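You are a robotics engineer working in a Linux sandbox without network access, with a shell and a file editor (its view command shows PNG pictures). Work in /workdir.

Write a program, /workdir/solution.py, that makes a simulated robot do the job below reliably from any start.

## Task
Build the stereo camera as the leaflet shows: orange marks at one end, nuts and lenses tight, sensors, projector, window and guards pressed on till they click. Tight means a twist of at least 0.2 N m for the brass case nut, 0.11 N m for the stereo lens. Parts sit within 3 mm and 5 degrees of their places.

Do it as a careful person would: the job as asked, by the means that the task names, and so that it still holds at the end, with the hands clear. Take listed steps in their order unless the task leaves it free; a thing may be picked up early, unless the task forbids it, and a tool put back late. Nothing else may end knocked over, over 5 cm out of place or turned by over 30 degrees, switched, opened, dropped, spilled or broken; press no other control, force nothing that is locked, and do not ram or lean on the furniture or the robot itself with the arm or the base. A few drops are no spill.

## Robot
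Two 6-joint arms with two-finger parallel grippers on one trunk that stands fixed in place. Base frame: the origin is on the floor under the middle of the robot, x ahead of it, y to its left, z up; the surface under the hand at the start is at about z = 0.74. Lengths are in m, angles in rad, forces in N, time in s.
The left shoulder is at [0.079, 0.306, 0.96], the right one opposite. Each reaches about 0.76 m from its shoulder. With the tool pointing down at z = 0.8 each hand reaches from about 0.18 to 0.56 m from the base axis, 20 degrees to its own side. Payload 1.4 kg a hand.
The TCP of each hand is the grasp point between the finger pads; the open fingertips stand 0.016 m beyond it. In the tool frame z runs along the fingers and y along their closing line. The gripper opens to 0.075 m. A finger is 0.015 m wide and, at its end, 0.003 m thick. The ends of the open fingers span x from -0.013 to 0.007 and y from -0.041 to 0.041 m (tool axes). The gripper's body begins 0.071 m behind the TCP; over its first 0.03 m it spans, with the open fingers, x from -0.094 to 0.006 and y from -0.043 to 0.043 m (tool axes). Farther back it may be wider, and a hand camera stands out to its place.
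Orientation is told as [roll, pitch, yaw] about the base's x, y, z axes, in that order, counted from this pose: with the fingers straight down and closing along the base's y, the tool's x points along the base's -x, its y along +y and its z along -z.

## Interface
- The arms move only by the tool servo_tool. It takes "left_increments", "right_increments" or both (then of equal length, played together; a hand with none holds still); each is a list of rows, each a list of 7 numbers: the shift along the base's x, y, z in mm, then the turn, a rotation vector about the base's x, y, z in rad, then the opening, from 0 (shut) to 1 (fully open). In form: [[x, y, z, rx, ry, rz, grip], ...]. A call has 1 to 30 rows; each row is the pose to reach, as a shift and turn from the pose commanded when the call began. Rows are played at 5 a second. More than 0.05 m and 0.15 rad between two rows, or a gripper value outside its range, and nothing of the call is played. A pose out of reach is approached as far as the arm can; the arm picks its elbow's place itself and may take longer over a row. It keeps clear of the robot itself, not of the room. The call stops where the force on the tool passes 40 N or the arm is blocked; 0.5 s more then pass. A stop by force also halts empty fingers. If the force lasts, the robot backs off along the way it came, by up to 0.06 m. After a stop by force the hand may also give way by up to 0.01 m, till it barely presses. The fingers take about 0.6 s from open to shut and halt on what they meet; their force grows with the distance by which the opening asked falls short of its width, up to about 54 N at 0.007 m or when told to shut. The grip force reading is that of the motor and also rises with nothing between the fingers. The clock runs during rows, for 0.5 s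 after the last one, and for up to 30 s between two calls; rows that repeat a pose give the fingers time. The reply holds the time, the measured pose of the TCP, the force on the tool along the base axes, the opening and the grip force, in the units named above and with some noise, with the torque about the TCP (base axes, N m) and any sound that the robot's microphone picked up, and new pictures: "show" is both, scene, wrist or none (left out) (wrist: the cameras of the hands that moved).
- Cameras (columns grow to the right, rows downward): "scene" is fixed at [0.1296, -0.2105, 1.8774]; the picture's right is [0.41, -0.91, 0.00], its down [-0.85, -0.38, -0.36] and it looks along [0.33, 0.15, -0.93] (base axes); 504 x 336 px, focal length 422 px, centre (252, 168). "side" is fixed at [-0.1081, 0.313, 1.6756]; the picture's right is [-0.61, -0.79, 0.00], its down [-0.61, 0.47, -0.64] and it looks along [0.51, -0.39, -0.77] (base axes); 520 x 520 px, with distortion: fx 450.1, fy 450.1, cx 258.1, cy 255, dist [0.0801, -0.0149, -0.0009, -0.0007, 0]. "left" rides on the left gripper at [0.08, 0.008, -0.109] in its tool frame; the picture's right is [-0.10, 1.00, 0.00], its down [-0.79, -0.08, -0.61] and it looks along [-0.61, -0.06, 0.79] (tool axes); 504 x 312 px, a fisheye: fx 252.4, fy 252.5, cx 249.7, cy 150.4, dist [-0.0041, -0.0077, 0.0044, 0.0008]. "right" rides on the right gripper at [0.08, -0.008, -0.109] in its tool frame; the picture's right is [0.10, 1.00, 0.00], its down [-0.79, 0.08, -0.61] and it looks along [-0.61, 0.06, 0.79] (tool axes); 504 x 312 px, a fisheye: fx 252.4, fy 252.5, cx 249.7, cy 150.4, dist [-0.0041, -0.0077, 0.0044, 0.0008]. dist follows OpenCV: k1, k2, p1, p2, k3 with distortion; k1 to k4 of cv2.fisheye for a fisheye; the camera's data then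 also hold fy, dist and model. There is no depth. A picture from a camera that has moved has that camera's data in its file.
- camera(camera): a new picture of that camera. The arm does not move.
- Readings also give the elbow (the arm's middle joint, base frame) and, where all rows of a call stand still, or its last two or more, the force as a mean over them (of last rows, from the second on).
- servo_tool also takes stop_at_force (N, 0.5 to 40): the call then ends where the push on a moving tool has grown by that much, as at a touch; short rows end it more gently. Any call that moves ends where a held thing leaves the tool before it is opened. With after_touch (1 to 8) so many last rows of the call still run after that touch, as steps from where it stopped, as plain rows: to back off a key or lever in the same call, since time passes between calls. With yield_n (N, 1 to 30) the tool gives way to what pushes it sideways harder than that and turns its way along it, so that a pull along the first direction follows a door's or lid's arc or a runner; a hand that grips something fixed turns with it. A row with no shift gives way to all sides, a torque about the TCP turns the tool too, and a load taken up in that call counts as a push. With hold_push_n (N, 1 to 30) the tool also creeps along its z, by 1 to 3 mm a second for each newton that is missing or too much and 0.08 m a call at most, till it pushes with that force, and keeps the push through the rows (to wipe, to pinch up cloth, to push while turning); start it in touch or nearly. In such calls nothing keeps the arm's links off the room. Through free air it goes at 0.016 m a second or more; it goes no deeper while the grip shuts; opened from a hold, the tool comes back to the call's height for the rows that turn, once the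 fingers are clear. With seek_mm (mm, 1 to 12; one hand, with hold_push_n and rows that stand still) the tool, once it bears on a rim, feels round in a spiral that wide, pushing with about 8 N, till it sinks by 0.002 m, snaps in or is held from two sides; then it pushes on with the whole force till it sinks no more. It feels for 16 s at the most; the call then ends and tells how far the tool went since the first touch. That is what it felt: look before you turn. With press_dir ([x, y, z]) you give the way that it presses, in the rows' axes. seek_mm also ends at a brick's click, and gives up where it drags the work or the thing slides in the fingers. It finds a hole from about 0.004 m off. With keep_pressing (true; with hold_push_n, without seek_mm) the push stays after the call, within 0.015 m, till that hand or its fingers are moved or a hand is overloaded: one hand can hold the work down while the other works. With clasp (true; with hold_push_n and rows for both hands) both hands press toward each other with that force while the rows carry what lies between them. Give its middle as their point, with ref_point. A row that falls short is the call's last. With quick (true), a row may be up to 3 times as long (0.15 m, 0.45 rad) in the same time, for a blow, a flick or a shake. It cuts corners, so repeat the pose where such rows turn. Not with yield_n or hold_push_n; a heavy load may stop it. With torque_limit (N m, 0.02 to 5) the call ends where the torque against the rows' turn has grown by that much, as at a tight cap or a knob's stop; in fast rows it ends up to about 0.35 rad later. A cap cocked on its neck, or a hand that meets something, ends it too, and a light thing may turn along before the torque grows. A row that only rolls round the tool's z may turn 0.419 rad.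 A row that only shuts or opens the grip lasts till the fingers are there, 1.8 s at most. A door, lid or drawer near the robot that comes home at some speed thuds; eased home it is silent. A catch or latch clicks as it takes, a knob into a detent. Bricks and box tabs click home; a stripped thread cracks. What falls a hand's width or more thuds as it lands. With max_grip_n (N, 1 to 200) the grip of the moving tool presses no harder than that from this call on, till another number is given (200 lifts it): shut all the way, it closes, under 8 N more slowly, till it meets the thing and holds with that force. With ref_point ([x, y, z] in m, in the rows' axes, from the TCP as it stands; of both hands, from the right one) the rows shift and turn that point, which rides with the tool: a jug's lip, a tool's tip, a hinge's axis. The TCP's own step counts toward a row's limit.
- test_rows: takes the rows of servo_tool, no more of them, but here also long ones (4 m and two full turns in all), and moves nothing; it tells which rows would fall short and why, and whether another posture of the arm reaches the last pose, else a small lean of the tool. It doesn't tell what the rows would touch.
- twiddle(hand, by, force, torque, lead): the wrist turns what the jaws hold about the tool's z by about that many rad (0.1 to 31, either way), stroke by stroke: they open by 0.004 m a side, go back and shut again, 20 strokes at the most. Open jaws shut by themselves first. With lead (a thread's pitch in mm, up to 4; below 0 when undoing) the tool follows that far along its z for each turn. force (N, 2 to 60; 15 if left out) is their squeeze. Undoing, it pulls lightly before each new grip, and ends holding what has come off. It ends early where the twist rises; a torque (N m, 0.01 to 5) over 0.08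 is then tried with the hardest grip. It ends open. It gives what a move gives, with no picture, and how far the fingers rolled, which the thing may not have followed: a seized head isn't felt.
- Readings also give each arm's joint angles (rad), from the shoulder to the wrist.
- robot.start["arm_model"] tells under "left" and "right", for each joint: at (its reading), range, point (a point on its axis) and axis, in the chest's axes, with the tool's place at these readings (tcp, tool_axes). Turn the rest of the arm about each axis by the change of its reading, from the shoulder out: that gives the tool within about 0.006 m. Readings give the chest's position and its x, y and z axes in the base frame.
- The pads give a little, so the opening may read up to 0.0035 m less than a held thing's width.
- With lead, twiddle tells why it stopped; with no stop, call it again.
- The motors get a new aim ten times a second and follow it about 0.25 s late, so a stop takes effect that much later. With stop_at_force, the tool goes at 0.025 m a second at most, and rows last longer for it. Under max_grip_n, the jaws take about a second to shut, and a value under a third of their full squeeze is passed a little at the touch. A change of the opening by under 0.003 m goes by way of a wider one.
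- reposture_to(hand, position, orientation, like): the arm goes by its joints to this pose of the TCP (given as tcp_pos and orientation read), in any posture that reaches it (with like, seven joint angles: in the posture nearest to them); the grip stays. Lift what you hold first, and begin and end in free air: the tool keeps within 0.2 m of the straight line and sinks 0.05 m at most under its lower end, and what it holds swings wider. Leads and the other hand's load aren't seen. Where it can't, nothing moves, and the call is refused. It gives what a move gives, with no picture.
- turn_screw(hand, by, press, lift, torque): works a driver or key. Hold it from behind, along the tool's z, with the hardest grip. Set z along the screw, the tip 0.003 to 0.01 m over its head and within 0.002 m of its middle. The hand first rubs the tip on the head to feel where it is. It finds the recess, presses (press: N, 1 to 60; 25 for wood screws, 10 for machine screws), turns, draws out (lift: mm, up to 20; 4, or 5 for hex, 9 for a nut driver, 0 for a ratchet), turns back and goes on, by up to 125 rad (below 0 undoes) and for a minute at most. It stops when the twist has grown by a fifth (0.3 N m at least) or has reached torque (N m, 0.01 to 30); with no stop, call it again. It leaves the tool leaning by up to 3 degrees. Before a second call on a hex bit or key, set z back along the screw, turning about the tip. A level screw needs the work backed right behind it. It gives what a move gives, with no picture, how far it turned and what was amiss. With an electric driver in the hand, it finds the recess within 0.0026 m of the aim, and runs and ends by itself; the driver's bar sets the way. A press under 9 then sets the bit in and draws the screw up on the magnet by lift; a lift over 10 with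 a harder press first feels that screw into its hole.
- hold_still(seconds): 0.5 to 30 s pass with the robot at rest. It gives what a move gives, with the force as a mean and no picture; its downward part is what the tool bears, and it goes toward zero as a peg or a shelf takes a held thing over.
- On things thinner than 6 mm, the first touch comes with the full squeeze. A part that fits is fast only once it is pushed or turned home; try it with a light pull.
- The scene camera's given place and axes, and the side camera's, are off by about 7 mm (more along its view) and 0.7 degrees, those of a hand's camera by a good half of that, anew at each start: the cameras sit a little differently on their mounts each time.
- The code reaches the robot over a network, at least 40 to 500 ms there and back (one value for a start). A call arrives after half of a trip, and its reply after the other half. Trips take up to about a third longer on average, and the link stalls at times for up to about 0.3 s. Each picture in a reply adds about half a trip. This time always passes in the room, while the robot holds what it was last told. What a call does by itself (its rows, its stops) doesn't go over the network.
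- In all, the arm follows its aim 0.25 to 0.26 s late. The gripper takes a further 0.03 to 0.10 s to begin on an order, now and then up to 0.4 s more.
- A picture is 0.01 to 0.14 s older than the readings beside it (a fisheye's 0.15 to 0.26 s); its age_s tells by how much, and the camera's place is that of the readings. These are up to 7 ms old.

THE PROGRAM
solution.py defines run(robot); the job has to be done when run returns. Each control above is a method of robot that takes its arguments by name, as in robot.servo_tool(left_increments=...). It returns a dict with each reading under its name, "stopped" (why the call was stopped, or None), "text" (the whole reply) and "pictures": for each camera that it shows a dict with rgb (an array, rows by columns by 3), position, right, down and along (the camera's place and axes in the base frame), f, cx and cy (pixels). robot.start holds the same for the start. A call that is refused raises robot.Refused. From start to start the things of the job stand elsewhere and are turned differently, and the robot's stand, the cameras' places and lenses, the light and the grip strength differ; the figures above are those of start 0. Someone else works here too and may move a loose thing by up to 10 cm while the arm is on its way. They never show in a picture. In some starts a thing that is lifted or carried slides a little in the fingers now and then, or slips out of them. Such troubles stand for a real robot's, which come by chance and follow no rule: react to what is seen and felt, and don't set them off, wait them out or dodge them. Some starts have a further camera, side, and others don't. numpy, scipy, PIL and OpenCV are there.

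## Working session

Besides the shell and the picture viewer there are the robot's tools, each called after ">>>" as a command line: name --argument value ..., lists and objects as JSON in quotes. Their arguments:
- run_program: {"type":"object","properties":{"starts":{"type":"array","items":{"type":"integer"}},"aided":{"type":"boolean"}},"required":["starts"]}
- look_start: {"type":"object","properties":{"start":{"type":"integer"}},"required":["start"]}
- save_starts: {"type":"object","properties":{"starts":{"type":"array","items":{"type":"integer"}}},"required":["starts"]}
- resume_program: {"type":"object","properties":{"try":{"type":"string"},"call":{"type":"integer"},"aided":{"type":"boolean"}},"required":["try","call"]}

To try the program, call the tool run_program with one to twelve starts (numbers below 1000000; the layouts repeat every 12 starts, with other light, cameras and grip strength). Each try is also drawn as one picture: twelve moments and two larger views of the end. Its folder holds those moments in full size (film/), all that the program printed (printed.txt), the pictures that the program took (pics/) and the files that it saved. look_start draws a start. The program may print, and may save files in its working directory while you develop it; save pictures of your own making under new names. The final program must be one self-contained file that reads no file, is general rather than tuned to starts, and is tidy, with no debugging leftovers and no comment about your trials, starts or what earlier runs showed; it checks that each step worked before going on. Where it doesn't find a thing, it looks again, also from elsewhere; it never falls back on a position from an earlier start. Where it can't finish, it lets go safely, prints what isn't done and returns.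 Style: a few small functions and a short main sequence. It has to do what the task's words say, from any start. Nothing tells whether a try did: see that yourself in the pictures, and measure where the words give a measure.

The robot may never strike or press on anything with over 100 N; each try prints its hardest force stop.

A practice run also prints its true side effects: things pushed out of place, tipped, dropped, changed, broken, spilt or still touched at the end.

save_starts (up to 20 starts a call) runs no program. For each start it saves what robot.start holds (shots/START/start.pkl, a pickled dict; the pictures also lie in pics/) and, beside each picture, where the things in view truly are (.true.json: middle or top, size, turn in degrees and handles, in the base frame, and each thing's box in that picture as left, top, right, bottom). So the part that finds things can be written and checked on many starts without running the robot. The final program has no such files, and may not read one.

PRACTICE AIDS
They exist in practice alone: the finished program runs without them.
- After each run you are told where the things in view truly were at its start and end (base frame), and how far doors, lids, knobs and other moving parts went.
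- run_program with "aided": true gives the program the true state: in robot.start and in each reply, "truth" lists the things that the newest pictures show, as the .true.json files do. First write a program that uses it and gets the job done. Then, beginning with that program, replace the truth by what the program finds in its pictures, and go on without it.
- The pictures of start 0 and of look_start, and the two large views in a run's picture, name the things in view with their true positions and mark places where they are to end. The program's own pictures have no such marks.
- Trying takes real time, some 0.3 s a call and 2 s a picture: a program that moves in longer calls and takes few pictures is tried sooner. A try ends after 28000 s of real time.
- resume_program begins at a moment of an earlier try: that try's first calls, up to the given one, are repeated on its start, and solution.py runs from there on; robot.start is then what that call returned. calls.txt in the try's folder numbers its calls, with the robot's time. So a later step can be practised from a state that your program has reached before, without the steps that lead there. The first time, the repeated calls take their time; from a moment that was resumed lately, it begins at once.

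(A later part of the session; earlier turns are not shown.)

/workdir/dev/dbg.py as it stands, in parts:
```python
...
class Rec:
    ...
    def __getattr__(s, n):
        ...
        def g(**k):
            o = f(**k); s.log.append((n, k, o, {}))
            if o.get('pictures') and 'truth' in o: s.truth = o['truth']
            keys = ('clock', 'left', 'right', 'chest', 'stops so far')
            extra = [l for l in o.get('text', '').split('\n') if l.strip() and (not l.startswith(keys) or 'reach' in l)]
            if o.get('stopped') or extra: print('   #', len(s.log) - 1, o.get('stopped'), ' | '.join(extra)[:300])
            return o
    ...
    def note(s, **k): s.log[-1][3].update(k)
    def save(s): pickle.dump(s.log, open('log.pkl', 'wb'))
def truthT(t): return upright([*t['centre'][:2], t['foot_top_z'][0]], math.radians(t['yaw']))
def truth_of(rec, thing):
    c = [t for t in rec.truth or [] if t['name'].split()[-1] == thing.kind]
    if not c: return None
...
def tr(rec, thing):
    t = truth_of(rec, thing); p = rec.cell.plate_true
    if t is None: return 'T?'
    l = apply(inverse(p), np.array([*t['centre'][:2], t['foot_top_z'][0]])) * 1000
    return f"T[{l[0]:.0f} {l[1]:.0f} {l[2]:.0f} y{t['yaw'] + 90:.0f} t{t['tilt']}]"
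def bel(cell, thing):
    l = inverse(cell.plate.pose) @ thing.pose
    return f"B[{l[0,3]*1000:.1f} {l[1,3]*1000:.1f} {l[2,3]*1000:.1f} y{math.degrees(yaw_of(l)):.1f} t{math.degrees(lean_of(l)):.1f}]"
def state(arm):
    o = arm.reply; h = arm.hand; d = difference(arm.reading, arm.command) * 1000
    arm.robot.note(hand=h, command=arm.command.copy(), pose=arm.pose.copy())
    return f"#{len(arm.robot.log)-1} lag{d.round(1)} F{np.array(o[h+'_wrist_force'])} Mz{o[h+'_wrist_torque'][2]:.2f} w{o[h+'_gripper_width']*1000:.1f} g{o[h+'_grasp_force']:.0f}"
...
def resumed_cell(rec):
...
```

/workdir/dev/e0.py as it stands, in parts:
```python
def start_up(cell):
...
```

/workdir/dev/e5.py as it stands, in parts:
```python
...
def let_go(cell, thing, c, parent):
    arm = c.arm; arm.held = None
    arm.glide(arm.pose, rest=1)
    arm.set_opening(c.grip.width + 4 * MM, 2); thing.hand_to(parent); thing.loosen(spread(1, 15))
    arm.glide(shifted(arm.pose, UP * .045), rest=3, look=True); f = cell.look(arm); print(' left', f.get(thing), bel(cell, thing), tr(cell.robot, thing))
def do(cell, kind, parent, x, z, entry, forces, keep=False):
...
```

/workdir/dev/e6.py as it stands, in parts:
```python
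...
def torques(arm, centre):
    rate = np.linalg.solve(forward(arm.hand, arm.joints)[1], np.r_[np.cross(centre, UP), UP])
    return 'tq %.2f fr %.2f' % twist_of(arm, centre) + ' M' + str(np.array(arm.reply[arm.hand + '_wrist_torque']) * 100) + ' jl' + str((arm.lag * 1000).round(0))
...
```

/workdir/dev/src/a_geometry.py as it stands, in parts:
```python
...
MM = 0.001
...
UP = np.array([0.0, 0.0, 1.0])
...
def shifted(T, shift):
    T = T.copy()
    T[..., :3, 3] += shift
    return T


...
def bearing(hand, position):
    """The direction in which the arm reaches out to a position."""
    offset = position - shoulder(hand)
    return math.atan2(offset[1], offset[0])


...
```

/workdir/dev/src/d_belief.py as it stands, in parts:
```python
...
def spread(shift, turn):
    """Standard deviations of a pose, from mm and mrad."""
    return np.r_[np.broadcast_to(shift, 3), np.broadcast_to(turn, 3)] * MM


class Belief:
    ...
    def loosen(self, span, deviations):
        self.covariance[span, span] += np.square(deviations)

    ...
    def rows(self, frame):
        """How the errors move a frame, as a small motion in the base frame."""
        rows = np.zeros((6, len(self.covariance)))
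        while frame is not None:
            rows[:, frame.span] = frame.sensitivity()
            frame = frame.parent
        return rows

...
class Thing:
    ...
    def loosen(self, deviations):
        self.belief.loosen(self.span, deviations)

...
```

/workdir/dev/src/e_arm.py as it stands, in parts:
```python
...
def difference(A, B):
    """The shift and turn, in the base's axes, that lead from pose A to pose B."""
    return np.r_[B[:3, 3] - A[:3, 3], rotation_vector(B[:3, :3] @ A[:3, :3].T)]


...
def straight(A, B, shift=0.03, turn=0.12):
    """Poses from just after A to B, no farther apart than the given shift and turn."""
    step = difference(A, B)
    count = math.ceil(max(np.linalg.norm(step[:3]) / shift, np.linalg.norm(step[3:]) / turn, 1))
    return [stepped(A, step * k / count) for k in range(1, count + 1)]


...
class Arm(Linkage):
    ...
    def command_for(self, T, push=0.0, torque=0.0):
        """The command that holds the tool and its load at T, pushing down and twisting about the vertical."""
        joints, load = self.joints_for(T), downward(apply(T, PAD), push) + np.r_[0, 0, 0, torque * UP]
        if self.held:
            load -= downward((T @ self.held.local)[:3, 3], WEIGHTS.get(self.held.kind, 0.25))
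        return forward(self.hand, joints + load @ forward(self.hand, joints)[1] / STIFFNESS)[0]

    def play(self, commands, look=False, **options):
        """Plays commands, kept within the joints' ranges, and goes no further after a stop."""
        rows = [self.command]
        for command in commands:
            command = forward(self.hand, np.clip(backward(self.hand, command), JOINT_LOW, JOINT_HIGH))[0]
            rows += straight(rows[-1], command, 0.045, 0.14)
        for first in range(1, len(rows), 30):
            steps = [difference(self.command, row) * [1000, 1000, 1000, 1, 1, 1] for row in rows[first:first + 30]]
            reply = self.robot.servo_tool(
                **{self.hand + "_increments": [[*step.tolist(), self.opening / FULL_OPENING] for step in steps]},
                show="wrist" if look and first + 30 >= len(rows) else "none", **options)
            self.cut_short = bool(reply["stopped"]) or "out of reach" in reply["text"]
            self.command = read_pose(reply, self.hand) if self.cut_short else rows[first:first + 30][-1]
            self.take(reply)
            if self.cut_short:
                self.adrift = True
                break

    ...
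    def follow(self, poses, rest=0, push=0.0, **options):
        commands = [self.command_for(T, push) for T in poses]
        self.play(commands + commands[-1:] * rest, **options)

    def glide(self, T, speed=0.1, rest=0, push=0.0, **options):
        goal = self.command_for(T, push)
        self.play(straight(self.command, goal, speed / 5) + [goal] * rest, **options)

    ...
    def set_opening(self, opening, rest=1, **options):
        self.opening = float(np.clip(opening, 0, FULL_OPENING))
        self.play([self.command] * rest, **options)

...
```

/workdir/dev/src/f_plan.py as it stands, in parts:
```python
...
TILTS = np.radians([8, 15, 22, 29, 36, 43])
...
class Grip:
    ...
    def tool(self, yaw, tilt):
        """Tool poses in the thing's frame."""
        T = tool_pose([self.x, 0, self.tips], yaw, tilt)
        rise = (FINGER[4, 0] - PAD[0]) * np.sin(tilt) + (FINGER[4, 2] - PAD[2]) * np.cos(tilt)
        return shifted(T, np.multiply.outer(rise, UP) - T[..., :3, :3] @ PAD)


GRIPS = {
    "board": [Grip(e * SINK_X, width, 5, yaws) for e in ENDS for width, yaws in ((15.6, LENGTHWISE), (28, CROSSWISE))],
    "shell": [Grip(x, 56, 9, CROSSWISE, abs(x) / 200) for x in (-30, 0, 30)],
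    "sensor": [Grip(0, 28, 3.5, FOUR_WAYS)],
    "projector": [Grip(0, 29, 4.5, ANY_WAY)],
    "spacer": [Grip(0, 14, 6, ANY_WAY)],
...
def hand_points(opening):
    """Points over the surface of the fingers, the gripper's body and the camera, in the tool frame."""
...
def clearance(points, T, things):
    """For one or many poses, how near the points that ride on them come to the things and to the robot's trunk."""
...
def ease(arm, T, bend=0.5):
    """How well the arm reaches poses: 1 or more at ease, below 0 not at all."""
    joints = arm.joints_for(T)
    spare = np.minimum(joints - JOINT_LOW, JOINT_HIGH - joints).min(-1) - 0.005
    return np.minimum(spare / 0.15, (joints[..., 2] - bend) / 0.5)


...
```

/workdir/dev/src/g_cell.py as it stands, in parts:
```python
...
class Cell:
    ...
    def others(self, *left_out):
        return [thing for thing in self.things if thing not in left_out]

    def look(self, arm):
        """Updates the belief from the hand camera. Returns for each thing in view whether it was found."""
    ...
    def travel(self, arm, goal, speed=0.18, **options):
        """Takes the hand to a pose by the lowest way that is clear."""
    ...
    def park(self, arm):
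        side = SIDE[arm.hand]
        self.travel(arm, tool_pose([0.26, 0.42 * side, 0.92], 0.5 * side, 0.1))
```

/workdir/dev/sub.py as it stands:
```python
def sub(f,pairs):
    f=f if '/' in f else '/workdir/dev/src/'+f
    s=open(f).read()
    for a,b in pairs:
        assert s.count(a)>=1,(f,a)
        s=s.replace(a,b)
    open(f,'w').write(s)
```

```bash
cd /workdir; cut -c1-190 runs/014_start1/printed.txt | sed 's/lag\[[^]]*\]//' | awk 'NR<12 || NR>60'
```

```text
   # 1 None taken
   # 2 None taken
   # 3 None taken
[('plate', False), ('shell', True), ('board', True), ('guard', False), ('guard', False), ('lens', False), ('lens', False), ('projector', True), ('window', False), ('sensor', True), ('sensor'
   # 6 None taken
cal False
   # 7 None taken
cal True
left {'plate': np.True_, 'shell': np.True_}
left {'plate': np.True_, 'shell': np.True_, 'nut': np.True_}
right {'plate': np.True_, 'shell': np.True_}
 a -26 true -25.6 tq 0.40 fr 0.29 M[-5. 11.  5.] jl[ -5.  11.  -4.  13. -12. -14.] #79  F[-3.2  0.4  1. ] Mz0.05 w22.6 g52
 end B[-115.7 0.2 45.4 y-17.7 t0.7] T[-117 -1 45 y-18 t0]
 back B[-116.0 0.2 45.2 y-17.8 t0.5] T[-117 -1 45 y-18 t0] tq -0.08 fr 0.23 M[-5. -4.  2.] jl[-2.  5. -4.  2. -2.  3.]
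 a 24 true 24.5 tq 0.20 fr 0.22 M[-18.  -4.   4.] jl[ -2.   6.   8.   0. -10. -10.] #85  F[-0.3  0.4  1.3] Mz0.04 w22.6 g52
 a 19 true 19.8 tq 0.13 fr 0.18 M[-7.  5.  7.] jl[-2.  8.  4.  6. -9. -9.] #86  F[ 0.7 -0.1  1.6] Mz0.07 w22.6 g52
 a 15 true 15.6 tq 0.25 fr 0.16 M[-24.   5.   8.] jl[ -6.   6.   9.  -0. -13. -14.] #87  F[ 1.7 -0.3  2. ] Mz0.08 w22.6 g52
 a 10 true 11.0 tq 0.25 fr 0.13 M[-8.  2.  5.] jl[ -6.   6.   8.   3. -14. -14.] #88  F[ 0.7 -0.4  2.9] Mz0.05 w22.6 g52
 a 6 true 6.1 tq 0.16 fr 0.09 M[-8.  8. 11.] jl[ -4.   8.   4.   8. -10.  -9.] #89  F[ 2.  -0.6  2.5] Mz0.11 w22.6 g52
 a 1 true 1.6 tq 0.13 fr 0.12 M[-13.   0.   5.] jl[-3.  9.  3.  8. -8. -7.] #90  F[ 0.8 -0.4  2. ] Mz0.05 w22.6 g52
 a -3 true -2.9 tq 0.18 fr 0.15 M[-8. 12.  5.] jl[ -3.  10.  -1.  13.  -8. -10.] #91  F[-1.   1.2  2. ] Mz0.05 w22.6 g52
 a -8 true -7.5 tq 0.19 fr 0.18 M[-4. 17.  8.] jl[ -3.   9.   2.  10.  -8. -10.] #92  F[-0.3 -0.2  2.3] Mz0.08 w22.6 g52
 a -13 true -11.9 tq 0.29 fr 0.21 M[-9. 12.  6.] jl[ -2.  12.  -4.  16.  -8. -12.] #93  F[-2.6 -0.8  1.3] Mz0.06 w22.6 g52
 a -17 true -16.7 tq 0.21 fr 0.24 M[  3. -15.   3.] jl[ -4.   9.   1.  10.  -8. -10.] #94  F[-3.2  0.1  0.4] Mz0.03 w22.6 g52
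 a -22 true -21.6 tq 0.15 fr 0.27 M[  2. -10.   5.] jl[-4.  9.  2.  9. -7. -5.] #95  F[-2.9 -0.3  0.9] Mz0.05 w22.6 g52
 a -26 true -26.0 tq 0.36 fr 0.30 M[-1. 13.  3.] jl[-3. 13. -6. 17. -7. -7.] #96  F[-1.8  0.4  0.4] Mz0.03 w22.6 g52
 end B[-115.6 0.2 45.1 y-72.4 t0.7] T[-117 -1 45 y-74 t0]
 back B[-115.8 -0.1 45.3 y-72.4 t0.6] T[-117 -1 45 y-73 t0] tq -0.11 fr 0.23 M[ 3. -3. -5.] jl[-2.  5. -5.  3. -2.  5.]
 a 24 true 24.9 tq 0.12 fr 0.21 M[-18.   1.   2.] jl[ -1.   9.   1.  10.  -8. -14.] #102  F[2.5 0.4 2.1] Mz0.02 w22.8 g52
 a 19 true 20.2 tq 0.22 fr 0.19 M[-23.   2.   5.] jl[ -3.   7.   5.   6. -12. -14.] #103  F[ 1.8 -0.1  1.5] Mz0.05 w22.8 g52
 a 15 true 15.3 tq 0.15 fr 0.16 M[-26.   0.   4.] jl[ -3.   8.   4.   8. -10.  -9.] #104  F[ 0.9 -0.3  1.5] Mz0.04 w22.5 g52
 a 10 true 10.8 tq 0.15 fr 0.12 M[ -9. -10.   4.] jl[ -3.   7.   4.   8. -10.  -9.] #105  F[-1.3  0.2  1.5] Mz0.04 w22.5 g52
 a 6 true 6.0 tq 0.11 fr 0.09 M[-22.   3.   3.] jl[-3.  7.  5.  7. -7. -6.] #106  F[1.3 0.6 2. ] Mz0.03 w22.5 g52
 a 1 true 1.9 tq 0.22 fr 0.12 M[-21.  -6.   4.] jl[ -4.   7.   5.   7. -12. -14.] #107  F[-2.5  0.9  1.8] Mz0.04 w22.5 g52
 a -3 true -3.0 tq 0.16 fr 0.15 M[15. -2.  7.] jl[ -3.   9.   2.  10. -10.  -8.] #108  F[-1.8  0.   1.1] Mz0.07 w22.5 g53
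 a -8 true -7.7 tq 0.17 fr 0.18 M[13. -8.  1.] jl[-4.  9.  1. 11. -9. -7.] #109  F[-0.9 -0.5  1.6] Mz0.01 w22.5 g52
 a -13 true -12.2 tq 0.27 fr 0.21 M[-16.  10.   8.] jl[-4. 12. -5. 18. -9. -8.] #110  F[-0.9  0.9  0. ] Mz0.08 w22.5 g52
 a -17 true -16.9 tq 0.23 fr 0.23 M[  4. -12.   2.] jl[ -5.  10.  -1.  13. -11.  -6.] #111  F[-3.9  1.1  0.4] Mz0.02 w22.5 g52
 a -22 true -21.5 tq 0.30 fr 0.26 M[-1. -7.  6.] jl[ -6.  11.  -3.  16. -11.  -7.] #112  F[-1.3  0.3  0.7] Mz0.06 w22.5 g52
 a -26 true -25.8 tq 0.46 fr 0.29 M[-15.  10.   7.] jl[ -6.  13.  -7.  20. -11. -12.] #113  F[-2.1  0.3  1. ] Mz0.07 w22.5 g52
 end B[-116.0 0.1 45.1 y-126.8 t1.2] T[-117 0 45 y233 t0]
 back B[-116.2 1.0 44.4 y-126.6 t0.6] T[-117 -1 45 y233 t0] tq -0.10 fr 0.23 M[ 1.  1. -1.] jl[-2.  7. -8.  6.  1. -2.]
 a 24 true 24.8 tq 0.27 fr 0.22 M[-19.   1.   5.] jl[ -2.   6.   9.  -4. -10. -15.] #119  F[-0.1  0.   2.3] Mz0.05 w22.8 g52
 a 19 true 19.8 tq 0.20 fr 0.18 M[-20.  -1.  10.] jl[ -1.   4.  13.  -7.  -5. -10.] #120  F[ 1.1 -0.8  2.1] Mz0.10 w22.8 g52
 a 15 true 15.4 tq 0.20 fr 0.14 M[-9.  1.  9.] jl[ -3.   4.  15.  -9.  -6. -10.] #121  F[ 2.1 -1.1  2.7] Mz0.09 w22.8 g52
 a 10 true 10.7 tq 0.17 fr 0.12 M[-12.  11.   4.] jl[ -6.  10.   2.   6.  -9. -10.] #122  F[ 2.2 -0.4  2.8] Mz0.04 w22.8 g52
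 a 6 true 6.6 tq 0.26 fr 0.10 M[-25.   1.   6.] jl[ -6.   9.   3.   6. -13. -16.] #123  F[0.4 0.7 2.6] Mz0.06 w22.8 g52
 a 1 true 1.6 tq 0.18 fr 0.12 M[-15.   6.   9.] jl[ -5.   9.   3.   6.  -9. -10.] #124  F[ 1.6 -0.6  2.7] Mz0.09 w22.8 g52
 a -3 true -2.8 tq 0.21 fr 0.15 M[  3. -10.   8.] jl[ -5.   9.   2.   6. -10. -12.] #125  F[-4.   0.1  1.6] Mz0.08 w22.8 g52
 a -8 true -7.3 tq 0.30 fr 0.18 M[-22.   6.   5.] jl[ -5.  12.  -2.  12. -12. -15.] #126  F[-2.3  0.1  0.6] Mz0.05 w22.8 g52
 a -13 true -12.0 tq 0.25 fr 0.21 M[  1. -14.   4.] jl[ -4.  10.  -1.  11. -12. -11.] #127  F[-4.1  0.1  1.3] Mz0.04 w22.8 g52
 a -17 true -16.7 tq 0.37 fr 0.24 M[-8. 21.  4.] jl[ -5.  14.  -8.  18. -10. -10.] #128  F[-1.3  0.2  1.5] Mz0.04 w22.8 g52
 a -22 true -21.1 tq 0.40 fr 0.26 M[-2.  6. 14.] jl[ -6.  12.  -5.  15. -13. -13.] #129  F[-1.3  1.1  1.3] Mz0.14 w22.8 g52
 a -26 true -25.9 tq 0.35 fr 0.30 M[ 3.  0. 10.] jl[ -5.  12.  -4.  13. -11.  -9.] #130  F[-2.6  0.7  0.3] Mz0.10 w22.8 g52
 end B[-114.8 0.9 44.1 y178.9 t1.1] T[-117 -1 44 y178 t0]
 back B[-115.8 0.1 44.7 y178.9 t0.6] T[-117 -1 44 y179 t0] tq -0.08 fr 0.24 M[-3.  0. -5.] jl[-4.  7. -7.  7. -2. -1.]
 a 24 true 24.6 tq 0.24 fr 0.22 M[-16.  -3.  11.] jl[ -3.   6.   8.  -0. -13. -12.] #136  F[2.  0.5 2.7] Mz0.11 w22.8 g52
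 a 19 true 20.2 tq 0.27 fr 0.19 M[-20.  -3.   8.] jl[ -5.   7.   7.   0. -13. -16.] #137  F[-1.9  0.6  1.3] Mz0.08 w22.8 g52
 a 15 true 15.2 tq 0.18 fr 0.16 M[-10.   8.   6.] jl[ -6.   7.   6.   3. -11.  -9.] #138  F[ 0.9 -0.1  2.7] Mz0.06 w22.8 g52
 a 10 true 10.5 tq 0.15 fr 0.13 M[  7. -10.  13.] jl[ -7.  10.   3.   6. -11.  -7.] #139  F[ 6.7 -1.9  0.3] Mz0.13 w22.8 g52
 a 6 true 6.1 tq 0.17 fr 0.09 M[-9. -1.  5.] jl[ -5.   9.   5.   4. -11.  -9.] #140  F[ 0.2 -0.2  2.4] Mz0.05 w22.8 g52
 a 1 true 1.5 tq 0.18 fr 0.12 M[-1.  0.  6.] jl[ -5.  10.  -0.  12. -11.  -8.] #141  F[-0.6 -0.2  1.9] Mz0.06 w22.8 g52
 a -3 true -3.4 tq 0.12 fr 0.15 M[ 1. -3.  2.] jl[-4. 11. -0. 11. -8. -2.] #142  F[-1.8  0.   1.3] Mz0.02 w22.8 g52
 a -8 true -7.5 tq 0.27 fr 0.17 M[-2. -6. 11.] jl[ -7.  11.  -0.  11. -14. -12.] #143  F[-1.6 -0.4  1.5] Mz0.11 w22.8 g52
 a -13 true -11.9 tq 0.38 fr 0.21 M[-7.  6.  9.] jl[ -5.  14.  -8.  20. -12. -13.] #144  F[-0.4  0.   1.4] Mz0.09 w22.8 g52
 a -17 true -16.7 tq 0.33 fr 0.23 M[-1. -3.  7.] jl[ -6.  12.  -4.  16. -11. -10.] #145  F[ 0.  -0.1  1.3] Mz0.07 w22.8 g52
 a -22 true -21.4 tq 0.37 fr 0.27 M[-7. 10.  3.] jl[-4. 13. -8. 19. -9. -7.] #146  F[-1.3 -0.5  1.2] Mz0.03 w22.8 g52
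 a -26 true -26.0 tq 0.52 fr 0.30 M[-2. 10.  6.] jl[ -4.  16. -12.  24.  -8.  -8.] #147  F[-2.9  0.5  0.5] Mz0.06 w22.8 g52
 end B[-115.2 0.4 44.4 y124.1 t0.8] T[-116 -1 44 y123 t0]
 back B[-115.8 -0.2 44.8 y124.1 t0.7] T[-116 -1 44 y123 t0] tq -0.13 fr 0.22 M[-6. -7. -2.] jl[-0.  4. -5.  5. -1.  5.]
 a 24 true 25.1 tq 0.13 fr 0.21 M[-22.   2.   6.] jl[  1.   9.   0.  12.  -5. -17.] #153  F[1.6 0.5 1.4] Mz0.06 w22.4 g52
 a 19 true 20.1 tq 0.10 fr 0.17 M[-27. -12.   6.] jl[  1.   9.  -0.  13.  -4. -14.] #154  F[-0.8  0.6  1.1] Mz0.06 w22.4 g52
 a 15 true 15.4 tq 0.16 fr 0.14 M[-15.  -3.  10.] jl[ -3.   6.   4.  10.  -4. -13.] #155  F[2.8 0.3 2.5] Mz0.10 w22.3 g52
 a 10 true 10.9 tq 0.18 fr 0.12 M[-11.   0.   3.] jl[ -4.   6.   5.   9.  -7. -13.] #156  F[0.9 0.  1.2] Mz0.03 w22.3 g52
 a 6 true 6.6 tq 0.26 fr 0.09 M[-12.   2.   2.] jl[ -6.   5.   6.   8. -10. -18.] #157  F[ 1.3 -0.3  2.4] Mz0.02 w22.3 g52
 a 1 true 1.8 tq 0.21 fr 0.12 M[-18.   4.   4.] jl[ -5.   5.   8.   7.  -9. -15.] #158  F[0.1 0.3 1.2] Mz0.04 w22.3 g52
 a -3 true -2.5 tq 0.26 fr 0.15 M[-14.  14.   5.] jl[ -5.   6.   4.  12. -10. -18.] #159  F[ 0.5 -0.5  2.7] Mz0.05 w22.3 g52
 a -8 true -7.3 tq 0.24 fr 0.18 M[-9.  2.  6.] jl[ -4.   8.   1.  14.  -9. -14.] #160  F[-2.3 -0.7  2.2] Mz0.06 w22.3 g52
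 a -13 true -12.2 tq 0.30 fr 0.21 M[-13.  19.   8.] jl[ -6.  10.  -4.  20.  -9. -11.] #161  F[-0.2 -0.2  1.7] Mz0.08 w22.3 g52
 a -17 true -17.2 tq 0.06 fr 0.24 M[-4. -2.  2.] jl[-4.  5.  5.  8. -7. -3.] #162  F[-2.   0.1  0.6] Mz0.02 w22.3 g51
 a -22 true -21.7 tq 0.25 fr 0.27 M[-1. -1.  6.] jl[-5.  9. -3. 18. -6. -4.] #163  F[-9.6  1.6  1.3] Mz0.06 w22.3 g52
 a -26 true -25.8 tq 0.44 fr 0.30 M[-2. 16.  7.] jl[ -4.  12.  -7.  23.  -8. -11.] #164  F[-0.6 -0.1  0.9] Mz0.07 w22.3 g52
 end B[-116.1 0.2 44.5 y69.8 t1.2] T[-117 -1 44 y69 t0]
 back B[-116.3 -0.1 44.5 y69.2 t0.6] T[-117 -1 44 y69 t0] tq -0.00 fr 0.24 M[ 1. -2. -3.] jl[-4.  1. -0.  6. -2.  1.]
 a 24 true 24.5 tq 0.23 fr 0.21 M[12. -4.  9.] jl[ -1.   2.  11.   3. -12.  -9.] #170  F[ 0.4 -0.3  2. ] Mz0.09 w22.8 g52
 a 19 true 19.8 tq 0.14 fr 0.18 M[-11.  10.   7.] jl[ -4.   7.   3.  12. -12.  -9.] #171  F[2.5 0.1 2.4] Mz0.07 w22.8 g52
 a 15 true 15.5 tq 0.25 fr 0.16 M[-23.   4.   8.] jl[ -7.   5.   6.   7. -13. -14.] #172  F[0.  1.9 0.9] Mz0.08 w22.8 g52
 a 10 true 10.9 tq 0.25 fr 0.13 M[ 7. -5.  9.] jl[ -6.   3.  10.   4. -14. -13.] #173  F[-1.  -0.2  1.3] Mz0.09 w22.8 g52
 a 6 true 6.3 tq 0.24 fr 0.10 M[3. 5. 7.] jl[ -7.   3.  10.   6. -16. -13.] #174  F[ 2.1 -0.9  2.2] Mz0.07 w22.8 g52
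 a 1 true 1.5 tq 0.17 fr 0.11 M[-3.  1.  6.] jl[ -7.   4.   8.   8. -13.  -8.] #175  F[ 2.6 -0.9  1.1] Mz0.06 w22.8 g52
 a -3 true -2.8 tq 0.24 fr 0.14 M[-9.  3.  6.] jl[ -7.   6.   5.  12. -14. -13.] #176  F[ 1.1 -0.2  2.2] Mz0.06 w22.8 g52
 a -8 true -7.7 tq 0.21 fr 0.18 M[3. 7. 4.] jl[-5.  9. -2. 20. -9. -7.] #177  F[-1.4 -0.6  1.2] Mz0.04 w22.8 g52
 a -13 true -11.7 tq 0.42 fr 0.20 M[-12.  11.   7.] jl[ -7.  11.  -6.  24. -13. -19.] #178  F[-0.7  0.3  0. ] Mz0.07 w22.8 g52
 a -17 true -16.9 tq 0.38 fr 0.24 M[-13.  11.   6.] jl[ -5.  13. -10.  28.  -8.  -7.] #179  F[-1.3 -0.4  1.4] Mz0.06 w22.8 g52
 a -22 true -21.5 tq 0.57 fr 0.27 M[-13.   6.   4.] jl[ -5.  17. -17.  35.  -7.  -9.] #180  F[-3.   0.9 -0.2] Mz0.04 w22.8 g52
 a -26 true -26.0 tq 0.30 fr 0.30 M[-3. -8.  7.] jl[ -5.   9.  -2.  18.  -6. -10.] #181  F[-3.4  0.7  1. ] Mz0.07 w22.8 g52
 end B[-115.5 0.2 44.2 y14.5 t0.7] T[-117 -1 44 y14 t0]
 back B[-116.1 0.1 44.3 y14.4 t0.6] T[-117 -1 44 y14 t0] tq -0.14 fr 0.23 M[-2.  0. -3.] jl[-3.  6. -8.  9. -1.  3.]
 a 24 true 24.6 tq 0.21 fr 0.22 M[-12. -11.   8.] jl[ -3.   5.   7.   2. -11. -11.] #187  F[ 0.9 -0.7  1.4] Mz0.08 w22.8 g52
 a 19 true 20.0 tq 0.20 fr 0.20 M[-21.   2.   0.] jl[ -6.   8.   1.   9. -13. -14.] #188  F[2.  0.2 1.5] Mz0.00 w22.8 g52
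 a 15 true 15.5 tq 0.22 fr 0.16 M[-13.  -8.   5.] jl[ -6.   7.   2.   9. -13. -14.] #189  F[0.1 0.3 1.5] Mz0.05 w22.8 g53
 a 10 true 10.7 tq 0.20 fr 0.13 M[ -8. -14.   4.] jl[ -7.   6.   6.   5. -12. -10.] #190  F[-1.2  0.3  1. ] Mz0.04 w22.8 g53
 a 6 true 6.2 tq 0.18 fr 0.09 M[6. 2. 7.] jl[ -5.   7.   3.   9. -11. -10.] #191  F[ 0.7 -0.5  1.8] Mz0.07 w22.9 g53
 a 1 true 2.1 tq 0.30 fr 0.11 M[-3. -5. 14.] jl[ -7.   7.   3.  10. -15. -19.] #192  F[ 1.7 -0.3  1.7] Mz0.14 w22.9 g53
 a -3 true -2.5 tq 0.28 fr 0.15 M[10. -8. 12.] jl[ -4.  10.  -1.  14. -12. -17.] #193  F[-2.8  0.4  1.2] Mz0.12 w22.9 g52
 a -8 true -7.0 tq 0.31 fr 0.18 M[ 7. -9. 20.] jl[ -5.   8.   2.  11. -14. -20.] #194  F[-0.8  0.   1.2] Mz0.20 w22.9 g52
 a -13 true -11.0 tq 0.47 fr 0.21 M[ 11. -12.  22.] jl[ -5.  10.  -3.  17. -16. -27.] #195  F[-1.9  0.   1.2] Mz0.22 w22.9 g52
 a -17 true -15.2 tq 0.62 fr 0.23 M[ 5.  0. 29.] jl[ -7.  11.  -4.  19. -19. -36.] #196  F[ 2.6 -1.3  2.5] Mz0.29 w22.9 g52
 a -22 true -19.7 tq 0.77 fr 0.27 M[-14.  14.  18.] jl[ -5.  15. -12.  25. -16. -36.] #197  F[-1.2 -0.1  0.4] Mz0.18 w22.8 g52
 a -26 true -24.2 tq 0.89 fr 0.30 M[-23.  13.  29.] jl[ -3.  16. -15.  28. -10. -38.] #198  F[-1.6 -0.9  0.1] Mz0.29 w22.8 g51
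 end B[-115.8 0.1 44.5 y-38.2 t0.7] T[-117 0 44 y-31 t0]
 back B[-115.7 -0.1 44.5 y-39.4 t0.6] T[-117 0 44 y-31 t0] tq -0.13 fr 0.23 M[-3. -3. -7.] jl[-3.  7. -9.  8. -1. -0.]
 a 24 true 26.5 tq 0.41 fr 0.22 M[-9.  4. 33.] jl[ -3.  10.  -2.  12. -20. -41.] #204  F[3.2 0.  2.6] Mz0.33 w22.8 g52
 a 19 true 21.6 tq 0.44 fr 0.20 M[-20.  -1.  28.] jl[ -4.   9.   0.  12. -20. -38.] #205  F[-0.6  0.   1.9] Mz0.28 w22.7 g52
 a 15 true 17.1 tq 0.52 fr 0.16 M[ 0.  0. 36.] jl[ -6.   6.   4.  13. -22. -40.] #206  F[ 1.5 -1.8  2. ] Mz0.36 w22.2 g51
 a 10 true 13.3 tq 0.66 fr 0.13 M[ 1. -1. 44.] jl[ -8.   6.   5.  11. -26. -51.] #207  F[ 1.  -1.2  1.4] Mz0.44 w22.2 g52
 a 6 true 8.9 tq 0.68 fr 0.10 M[-7.  7. 47.] jl[ -8.   8.   1.  18. -24. -55.] #208  F[ 1.5 -1.6  1.7] Mz0.47 w22.2 g52
 a 1 true 4.6 tq 0.73 fr 0.11 M[-13.  -4.  51.] jl[ -6.   8.   1.  18. -23. -59.] #209  F[-0.3 -1.2  0.5] Mz0.51 w22.4 g52
 a -3 true 0.4 tq 0.85 fr 0.14 M[-13.   0.  56.] jl[ -8.   9.  -1.  25. -24. -67.] #210  F[ 1.3 -0.5  1.1] Mz0.56 w22.7 g52
 a -8 true -4.3 tq 0.87 fr 0.17 M[-16.  -3.  55.] jl[ -7.  10.  -3.  28. -23. -66.] #211  F[-2.1 -0.4  0.8] Mz0.55 w22.7 g52
 a -13 true -9.4 tq 0.82 fr 0.20 M[-22.   2.  48.] jl[ -6.  11.  -5.  33. -17. -57.] #212  F[-1.8 -0.6  0.9] Mz0.48 w22.5 g52
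 a -17 true -14.3 tq 0.85 fr 0.24 M[-17.   3.  50.] jl[ -5.  12.  -9.  41. -13. -52.] #213  F[-1.8 -0.7 -0.9] Mz0.50 w22.5 g52
 a -22 true -18.4 tq 0.90 fr 0.27 M[-8.  8. 56.] jl[ -5.  10.  -5.  36. -12. -60.] #214  F[-1.2 -1.7  0.5] Mz0.56 w22.6 g51
 a -26 true -22.5 tq 1.10 fr 0.29 M[-20.  10.  58.] jl[ -6.  11.  -7.  40. -13. -70.] #215  F[-0.9 -0.9  1.1] Mz0.58 w22.6 g52
 end B[-114.0 2.3 43.0 y-90.7 t0.3] T[-117 1 44 y-48 t0]
 back B[-115.7 1.2 43.9 y-91.2 t0.5] T[-117 1 44 y-48 t0] tq -0.00 fr 0.23 M[-1. -3. -7.] jl[-3.  1. -0.  4. -3.  2.]
```

```bash
cd /workdir; for d in runs/*; do echo $d $(stat -c %y $d/solution.py | cut -c12-19) $(stat -c %y $d/film.png | cut -c12-19) $(tail -1 $d/calls.txt) pics=$(ls $d/pics 2>/dev/null | wc -l); done; ls -la --time-style=full-iso dev/e*.py | awk '{print $7,$9}'; head -5 runs/014_start1/calls.txt; nproc
```

```text
runs/002_start7 pics=1
runs/003_start0 07:40:34 00:00:00 47 52.3 s camera pics=0
runs/005_start2 07:49:23 00:00:00 139 299.5 s servo_tool pics=0
runs/006_start26 07:52:49 00:00:00 15 32.8 s servo_tool pics=0
runs/007_start26 07:53:29 00:00:00 107 205.2 s camera pics=0
runs/008_start7 08:03:05 00:00:00 37 91.7 s servo_tool pics=0
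runs/009_start1 08:15:53 00:00:00 83 159.7 s servo_tool pics=0
runs/010_start1 08:19:54 00:00:00 126 295.1 s servo_tool pics=0
runs/010_start6 08:19:52 00:00:00 126 279.6 s servo_tool pics=0
runs/011_start1 08:23:50 00:00:00 414 838.4 s servo_tool pics=0
runs/012_start1 13:05:23 00:00:00 187 462.3 s servo_tool pics=134
runs/013_start1 13:16:14 00:00:00 352 707.8 s servo_tool pics=358
runs/014_start1 13:32:46 00:00:00 572 1090.8 s servo_tool pics=74
13:15:55.903985527 dev/e0.py
08:15:13.544991386 dev/e1.py
08:19:33.847819301 dev/e2.py
08:23:35.952067000 dev/e3.py
13:04:41.751263110 dev/e4.py
13:15:55.907234309 dev/e5.py
13:32:22.223192173 dev/e6.py
1 2.4 s servo_tool
2 5.3 s servo_tool
3 9.0 s servo_tool
4 11.9 s servo_tool
5 15.4 s servo_tool
2stat: cannot statx 'runs/002_start7/solution.py': No such file or directory
stat: cannot statx 'runs/002_start7/film.png': No such file or directory
tail: cannot open 'runs/002_start7/calls.txt' for reading: No such file or directory
```

```bash
cd /workdir; ls runs/014_start1/pics | head -8; python - <<'E'
import pickle
L=pickle.load(open('runs/013_start1/log.pkl','rb'))
o=L[63][2]; print({k:(v if k not in('pictures','truth') else '..') for k,v in o.items()})
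print({k:(v if k!='rgb' else v.shape) for k,v in o['pictures']['left'].items()})
E
ls -la runs/*/log.pkl; df -h /workdir | tail -1
```

```text
404_left.json
404_left.png
405_scene.json
405_scene.png
406_left.json
406_left.png
407_right.json
407_right.png
{'stopped': None, 'text': "clock: 122.4\nleft_tcp_pos: [0.5177, 0.139, 0.7835]\nleft_orientation: [-0.063, -0.403, 0.086]\nleft_wrist_force: [-1.9, 0.2, 4.0]\nleft_mean force: [-1.96, 0.56, 3.92]\nleft_wrist_torque: [0.08, 0.05, -0.03]\nleft_gripper_width: 0.0271\nleft_grasp_force: 51.9\nleft_joint angles: [0.34, 0.801, 0.0, 1.515, 0.431, 1.674, 0.391]\nleft_elbow: [0.2567, 0.2333, 1.1419]\nright_tcp_pos: [0.262, -0.4206, 0.9127]\nright_orientation: [0.047, -0.154, -0.412]\nright_wrist_force: [-0.3, 0.2, 0.2]\nright_mean force: [-0.29, 0.38, -0.12]\nright_wrist_torque: [-0.03, 0.0, -0.01]\nright_gripper_width: 0.075\nright_grasp_force: 0.1\nright_joint angles: [-0.56, -0.075, 0.0, 2.152, 0.92, 1.503, -0.145]\nright_elbow: [0.0599, -0.3004, 1.2211]\nleft joints allow a turn about the tool's z of: [2.443, -1.571]\nchest position: [-0.0, 0.0, 0.96]\nchest axes: [[1.0, 0.0, 0.0], [0.0, 1.0, 0.0], [0.0, 0.0, 1.0]]\nheard: snap", 'clock': 122.4, 'left_tcp_pos': [0.5177, 0.139, 0.7835], 'left_orientation': [-0.063, -0.403, 0.086], 'left_wrist_force': [-1.9, 0.2, 4.0], 'left_mean force': [-1.96, 0.56, 3.92], 'left_wrist_torque': [0.08, 0.05, -0.03], 'left_gripper_width': 0.0271, 'left_grasp_force': 51.9, 'left_joint angles': [0.34, 0.801, 0.0, 1.515, 0.431, 1.674, 0.391], 'left_elbow': [0.2567, 0.2333, 1.1419], 'right_tcp_pos': [0.262, -0.4206, 0.9127], 'right_orientation': [0.047, -0.154, -0.412], 'right_wrist_force': [-0.3, 0.2, 0.2], 'right_mean force': [-0.29, 0.38, -0.12], 'right_wrist_torque': [-0.03, 0.0, -0.01], 'right_gripper_width':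 0.075, 'right_grasp_force': 0.1, 'right_joint angles': [-0.56, -0.075, 0.0, 2.152, 0.92, 1.503, -0.145], 'right_elbow': [0.0599, -0.3004, 1.2211], "left joints allow a turn about the tool's z of": [2.443, -1.571], 'chest position': [-0.0, 0.0, 0.96], 'chest axes': [[1.0, 0.0, 0.0], [0.0, 1.0, 0.0], [0.0, 0.0, 1.0]], 'heard': 'snap', 'truth': '..', 'pictures': '..'}
{'position': array([0.3998, 0.143 , 0.8517]), 'right': array([ 0.0297,  0.9994, -0.0211]), 'down': array([0.4847, 0.0041, 0.8747]), 'along': array([ 0.8742, -0.0362, -0.4842]), 'f': 252.4, 'cx': 249.7, 'cy': 150.4, 'fy': 252.5, 'dist': array([-0.0041, -0.0077,  0.0044,  0.0008]), 'model': 'fisheye', 'age_s': 0.16, 'rgb': (312, 504, 3)}
-rw-r--r-- 1 agent agent 11958393 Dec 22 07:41 runs/003_start0/log.pkl
-rw-r--r-- 1 agent agent 38436500 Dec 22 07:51 runs/005_start2/log.pkl
-rw-r--r-- 1 agent agent  4198586 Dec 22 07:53 runs/006_start26/log.pkl
-rw-r--r-- 1 agent agent 21592217 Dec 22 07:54 runs/007_start26/log.pkl
-rw-r--r-- 1 agent agent 23197826 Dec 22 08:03 runs/008_start7/log.pkl
-rw-r--r-- 1 agent agent 34215537 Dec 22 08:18 runs/009_start1/log.pkl
-rw-r--r-- 1 agent agent  2915198 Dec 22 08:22 runs/010_start1/log.pkl
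-rw-r--r-- 1 agent agent  2924569 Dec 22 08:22 runs/010_start6/log.pkl
-rw-r--r-- 1 agent agent 33440620 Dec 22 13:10 runs/012_start1/log.pkl
-rw-r--r-- 1 agent agent 89609839 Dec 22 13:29 runs/013_start1/log.pkl
-rw-r--r-- 1 agent agent 19139471 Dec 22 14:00 runs/014_start1/log.pkl
/dev/vda        252G  1.8G   80G   3% /
```

```bash
cd /workdir; python - <<'E'
import sys; sys.path.insert(0,'dev')
from sub import sub
sub('e_arm.py',[("rows += straight(rows[-1], command, 0.045, 0.14)","rows += straight(rows[-1], command, 0.045, 0.42 if options.get(\"quick\") else 0.14)")])
sub('/workdir/dev/dbg.py',[("    def save(s): pickle.dump(s.log, open('log.pkl', 'wb'))","""    def save(s):
        for n, k, o, notes in s.log:
            for p in (o.get('pictures') or {}).values(): p.pop('rgb', None)
        pickle.dump(s.log, open('log.pkl', 'wb'))"""),
("o = f(**k); s.log.append((n, k, o, {}))","t0 = time.time(); o = f(**k); s.log.append((n, k, {**o, 'pictures': {c: {a: b for a, b in p.items() if a != 'rgb'} for c, p in (o.get('pictures') or {}).items()}}, dict(wall=(t0, time.time()), cpu=time.process_time())))")])
E
cat > dev/e7.py <<'E'
def widest_turn(cell, thing):
    grip, best = GRIPS[thing.kind][0], (0,)
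    for arm in cell.arms:
        yaws = bearing(arm.hand, thing.position) + np.radians(np.arange(-100, 101, 5))
        for tilt in TILTS:
            tools = shifted(grip.tool(yaws, tilt), thing.position)
            good = (ease(arm, tools) > .3) & (clearance(hand_points(grip.width + 9 * MM), tools, cell.others(thing)) > 2 * MM)
            for ok, run in itertools.groupby(range(len(yaws)), good.__getitem__):
                run = list(run)
                if ok and len(run) - 3 * abs(tilt - .3) > best[0]: best = len(run) - 3 * abs(tilt - .3), arm, tilt, yaws[run[0]], yaws[run[-1]]
    return best[1:]
def screw2(cell, t, c, strokes, force, limit):
    rec = cell.robot; arm = c.arm; grip = c.grip
    let_go(cell, t, c, cell.plate)
    arm, tilt, lo, hi = widest_turn(cell, t); print(' turn by', arm.hand, np.degrees([tilt, lo, hi]))
    if arm is not c.arm: cell.park(c.arm)
    at = lambda yaw: shifted(grip.tool(yaw, tilt), t.position)
    arm.opening = grip.width + 9 * MM
    cell.travel(arm, shifted(at(hi), UP * .04), rest=3, look=True); cell.look(arm); arm.glide(at(hi), rest=3, look=True); cell.look(arm); total = 0
    for s in range(strokes):
        arm.set_opening(0, 1, max_grip_n=force); print('  gripped', state(arm))
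        parts = np.array_split(np.arange(hi, lo, -.135)[1:], 2)
        for part in parts:
            arm.follow([at(y) for y in part], push=3, rest=2)
            print('  turn', torques(arm, t.position), state(arm))
            if 'crack' in arm.reply.get('heard', ''): print('CRACK')
        total += hi - part[-1]; mz = arm.reply[arm.hand + '_wrist_torque'][2]
        arm.glide(arm.pose); arm.opening = grip.width + 9 * MM; t.loosen(spread([.3, .3, 1], 3))
        arm.play([arm.command] + [arm.command_for(at(y)) for y in [*np.linspace(part[-1], hi, 1 + math.ceil((hi - lo) / .27))[1:], hi, hi, hi]], quick=True, look=True, max_grip_n=200)
        f = cell.look(arm); print(' back', round(np.degrees(total)), f.get(t), bel(cell, t), tr(rec, t), (difference(arm.pose, at(hi)) * 1000).round(1), rec.log[-1][2]['clock'])
        if mz > limit:
            stalls = locals().get('stalls', 0) + 1
            if stalls > 1: break
    arm.glide(shifted(arm.pose, UP * .045), rest=3, look=True); f = cell.look(arm); print(' left', f.get(t), bel(cell, t), tr(cell.robot, t))
def experiment(rec):
    cell = resumed_cell(rec); start_up(cell); P = cell.plate; F = [5, 8, 12, 16, 20]
    shell = [t for t in cell.things if t.kind == 'shell'][0]
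    do(cell, 'window', shell, 0, 25.7, 4.8, F)
    t, c, seat = do(cell, 'lens', shell, 62, 32.3, 5.7, [3], keep=True)
    screw2(cell, t, c, 22, 200, .2)
    do(cell, 'guard', shell, 62, 30.5, 41, F)
E
dev/mk.sh dev/e0.py dev/e5.py dev/e6.py dev/e7.py; (for i in $(seq 1 40); do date; ps -eo pid,pcpu,rss,cmd --sort=-pcpu | head -4 | cut -c1-150; sleep 20; done > /tmp/mon.txt 2>&1 &)
```

```text
(no output)
```

>>> resume_program --try "013_start1" --call 352 --aided true

```text
start 1: the program ran to its end; ended at 981 s after 125 calls; force stops 0; side effects: none; picture: runs/015_start1/film.png
truly, at the start (base frame, m): main circuit board middle [0.639, 0.336, 0.749], turned -90.0 degrees; white spacer middle [0.412, 0.359, 0.75], turned -33.0 degrees; white spacer middle [0.566, 0.374, 0.75], turned 35.0 degrees; camera shell middle [0.665, -0.266, 0.759], turned 174.0 degrees; image sensor middle [0.403, 0.229, 0.748], turned -143.0 degrees; image sensor middle [0.409, 0.42, 0.748], turned -122.0 degrees; pattern projector middle [0.515, 0.467, 0.75], turned -67.0 degrees; projector window middle [0.377, -0.128, 0.748], turned -16.0 degrees; brass case nut middle [0.458, 0.337, 0.747], turned -83.0 degrees; stereo lens middle [0.389, -0.204, 0.76], turned 120.0 degrees; lens guard middle [0.513, -0.18, 0.764], turned 81.0 degrees; brass case nut middle [0.342, 0.459, 0.747], turned -96.0 degrees; stereo lens middle [0.352, -0.378, 0.76], turned 114.0 degrees; lens guard middle [0.465, -0.35, 0.764], turned -87.0 degrees; camera back plate middle [0.525, 0.08, 0.773], turned -90.0 degrees
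truly, at the end (base frame, m): camera shell middle [0.525, 0.08, 0.773], turned -90.0 degrees; image sensor middle [0.525, 0.142, 0.767], turned -90.0 degrees; image sensor middle [0.524, 0.018, 0.767], turned -180.0 degrees; pattern projector middle [0.525, 0.08, 0.768], turned -85.0 degrees; projector window middle [0.525, 0.08, 0.788], turned 7.0 degrees; brass case nut middle [0.526, 0.196, 0.793], turned 81.0 degrees; stereo lens middle [0.524, 0.018, 0.807], turned 139.0 degrees; lens guard middle [0.524, 0.018, 0.808], turned 100.0 degrees; brass case nut middle [0.342, 0.459, 0.747], turned -96.0 degrees; stereo lens middle [0.352, -0.378, 0.76], turned 114.0 degrees; lens guard middle [0.465, -0.35, 0.764], turned -87.0 degrees; camera back plate middle [0.525, 0.08, 0.773], turned -90.0 degrees; leaflet middle [0.825, 0.16, 0.873], turned -102.0 degrees
True B[62.2 -0.4 48.3 y-130.1 t1.4] T[61 0 48 y83 t0] [-2.6 -3.  -2.3  6.3  3.2 -7.9] 901.1
  gripped #89 lag[-1.9  0.1 -2.6  6.8  1.8 -4.3] F[-3.2  3.2  1. ] Mz0.01 w28.4 g52
  turn tq 0.12 fr 0.14 M[-2. 20.  3.] jl[  1.  16.  27.  38.  -2. -14.] #90 lag[-16.9  10.  -21.4  47.4  65.4 -13.5] F[ 2.8 -2.9  2.5] Mz0.03 w28.4 g52
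  turn tq 0.36 fr 1.83 M[15. 15.  4.] jl[-4. 23. 10.  9. 27. -6.] #91 lag[ -3.7   9.1 -16.5  41.   23.9   4.5] F[-6.6  1.8  2.9] Mz0.04 w28.3 g52
 back 1029 True B[62.3 -0.5 48.1 y-130.1 t1.4] T[61 0 47 y-62 t0] [  1.   -3.5   2.7  -5.  -10.2  -7.2] 913.2
  gripped #94 lag[ 0.1  0.1  1.4  1.1  1.4 -5.2] F[-6.5  5.8  0.1] Mz0.00 w28.2 g52
  turn tq 0.69 fr 0.12 M[ 13. -13.  69.] jl[ -2.  14.  14.  45. -26. -53.] #95 lag[-14.5   8.  -16.6  46.9  55.5 -55.2] F[-4.7  0.5  1.4] Mz0.69 w28.4 g52
  turn tq -0.03 fr 1.84 M[15. -7. 55.] jl[  3.  19.  14.   1.  -3. -42.] #96 lag[ -5.1   0.4 -13.2   6.    7.4 -37.8] F[ 1.8 -1.4  2.5] Mz0.55 w28.3 g52
 back 1176 True B[62.3 -0.4 48.2 y-130.1 t1.4] T[61 0 47 y229 t0] [-2.2 -3.  -2.6  5.4 -2.9 -9.7] 925.4
  gripped #99 lag[-1.7 -0.  -3.8  4.4  5.9 -0.6] F[-1.3  1.8  0.7] Mz0.00 w28.4 g52
  turn tq 0.76 fr 0.13 M[16.  9. 60.] jl[ -3.  19.  21.  41. -28. -57.] #100 lag[-16.2   9.2 -21.2  52.   61.8 -59.4] F[ 1.  -3.1  3.3] Mz0.60 w28.1 g52
  turn tq 2.40 fr 1.85 M[ -8. -26.  73.] jl[  2.  29.   3.  14.  19. -49.] #101 lag[ -4.3   4.4 -16.9  29.8   4.9 -38.8] F[-15.1   3.4   1.7] Mz0.73 w28.1 g52
 back 1323 True B[62.1 -0.4 47.7 y-130.1 t1.4] T[61 0 47 y229 t0] [-2.5 -2.3 -4.3  5.9  8.8 -9.5] 937.5
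 left False B[62.1 -0.4 47.7 y-130.1 t1.4] T[61 0 47 y229 t0]
== guard right 0.91 0.0 [29.9 29. ]
 at True True True [ 0.1  0.1 -1.7  2.3  4.   1. ]
 lifted True in hand [ 0.2 -0.9 -1.4 -5.1 -1.4 -4.9] B[260.5 -12.7 39.0 y171.1 t0.4] T[259 -13 38 y171 t1] #111 lag[  1.7   1.4   6.9   5.4 -19.2   1.9] F[ 0.4  0.7 -1.6] Mz0.00 w40.8 g52
 over True B[63.0 -0.1 96.0 y-170.8 t0.1] T[63 -1 96 y190 t1] #112 lag[ 0.4  0.3  2.   4.5 -2.3  3.2] F[-2.8 -2.6 -1.3] Mz0.03 w40.8 g52
 peck [0.9, 0.9, 0.9, 1.3, 0.9, 0.5] 1.9 -> -9.6 True B[63.4 -1.8 75.8 y-170.4 t0.9] T[63 -3 75 y190 t2] #119 lag[ -7.4  -3.7  -6.5 -12.7  31.3   5.1] F[-1.4 -2.1  0.2] Mz0.04 w40.8 g52
   # 121 None heard: snap
 press 5 B[60.7 0.8 44.1 y-170.4 t0.2] True B[61.3 0.7 44.0 y-170.4 t0.3] T[61 -1 44 y190 t1] #121 lag[-17.8 -11.1 -24.8 -47.1  73.3   1.2] F[2.5 1.4 6.5] Mz-0.01 w40.8 g52
 left True B[61.6 0.4 44.3 y-170.3 t0.4] T[61 -1 44 y190 t0]
```

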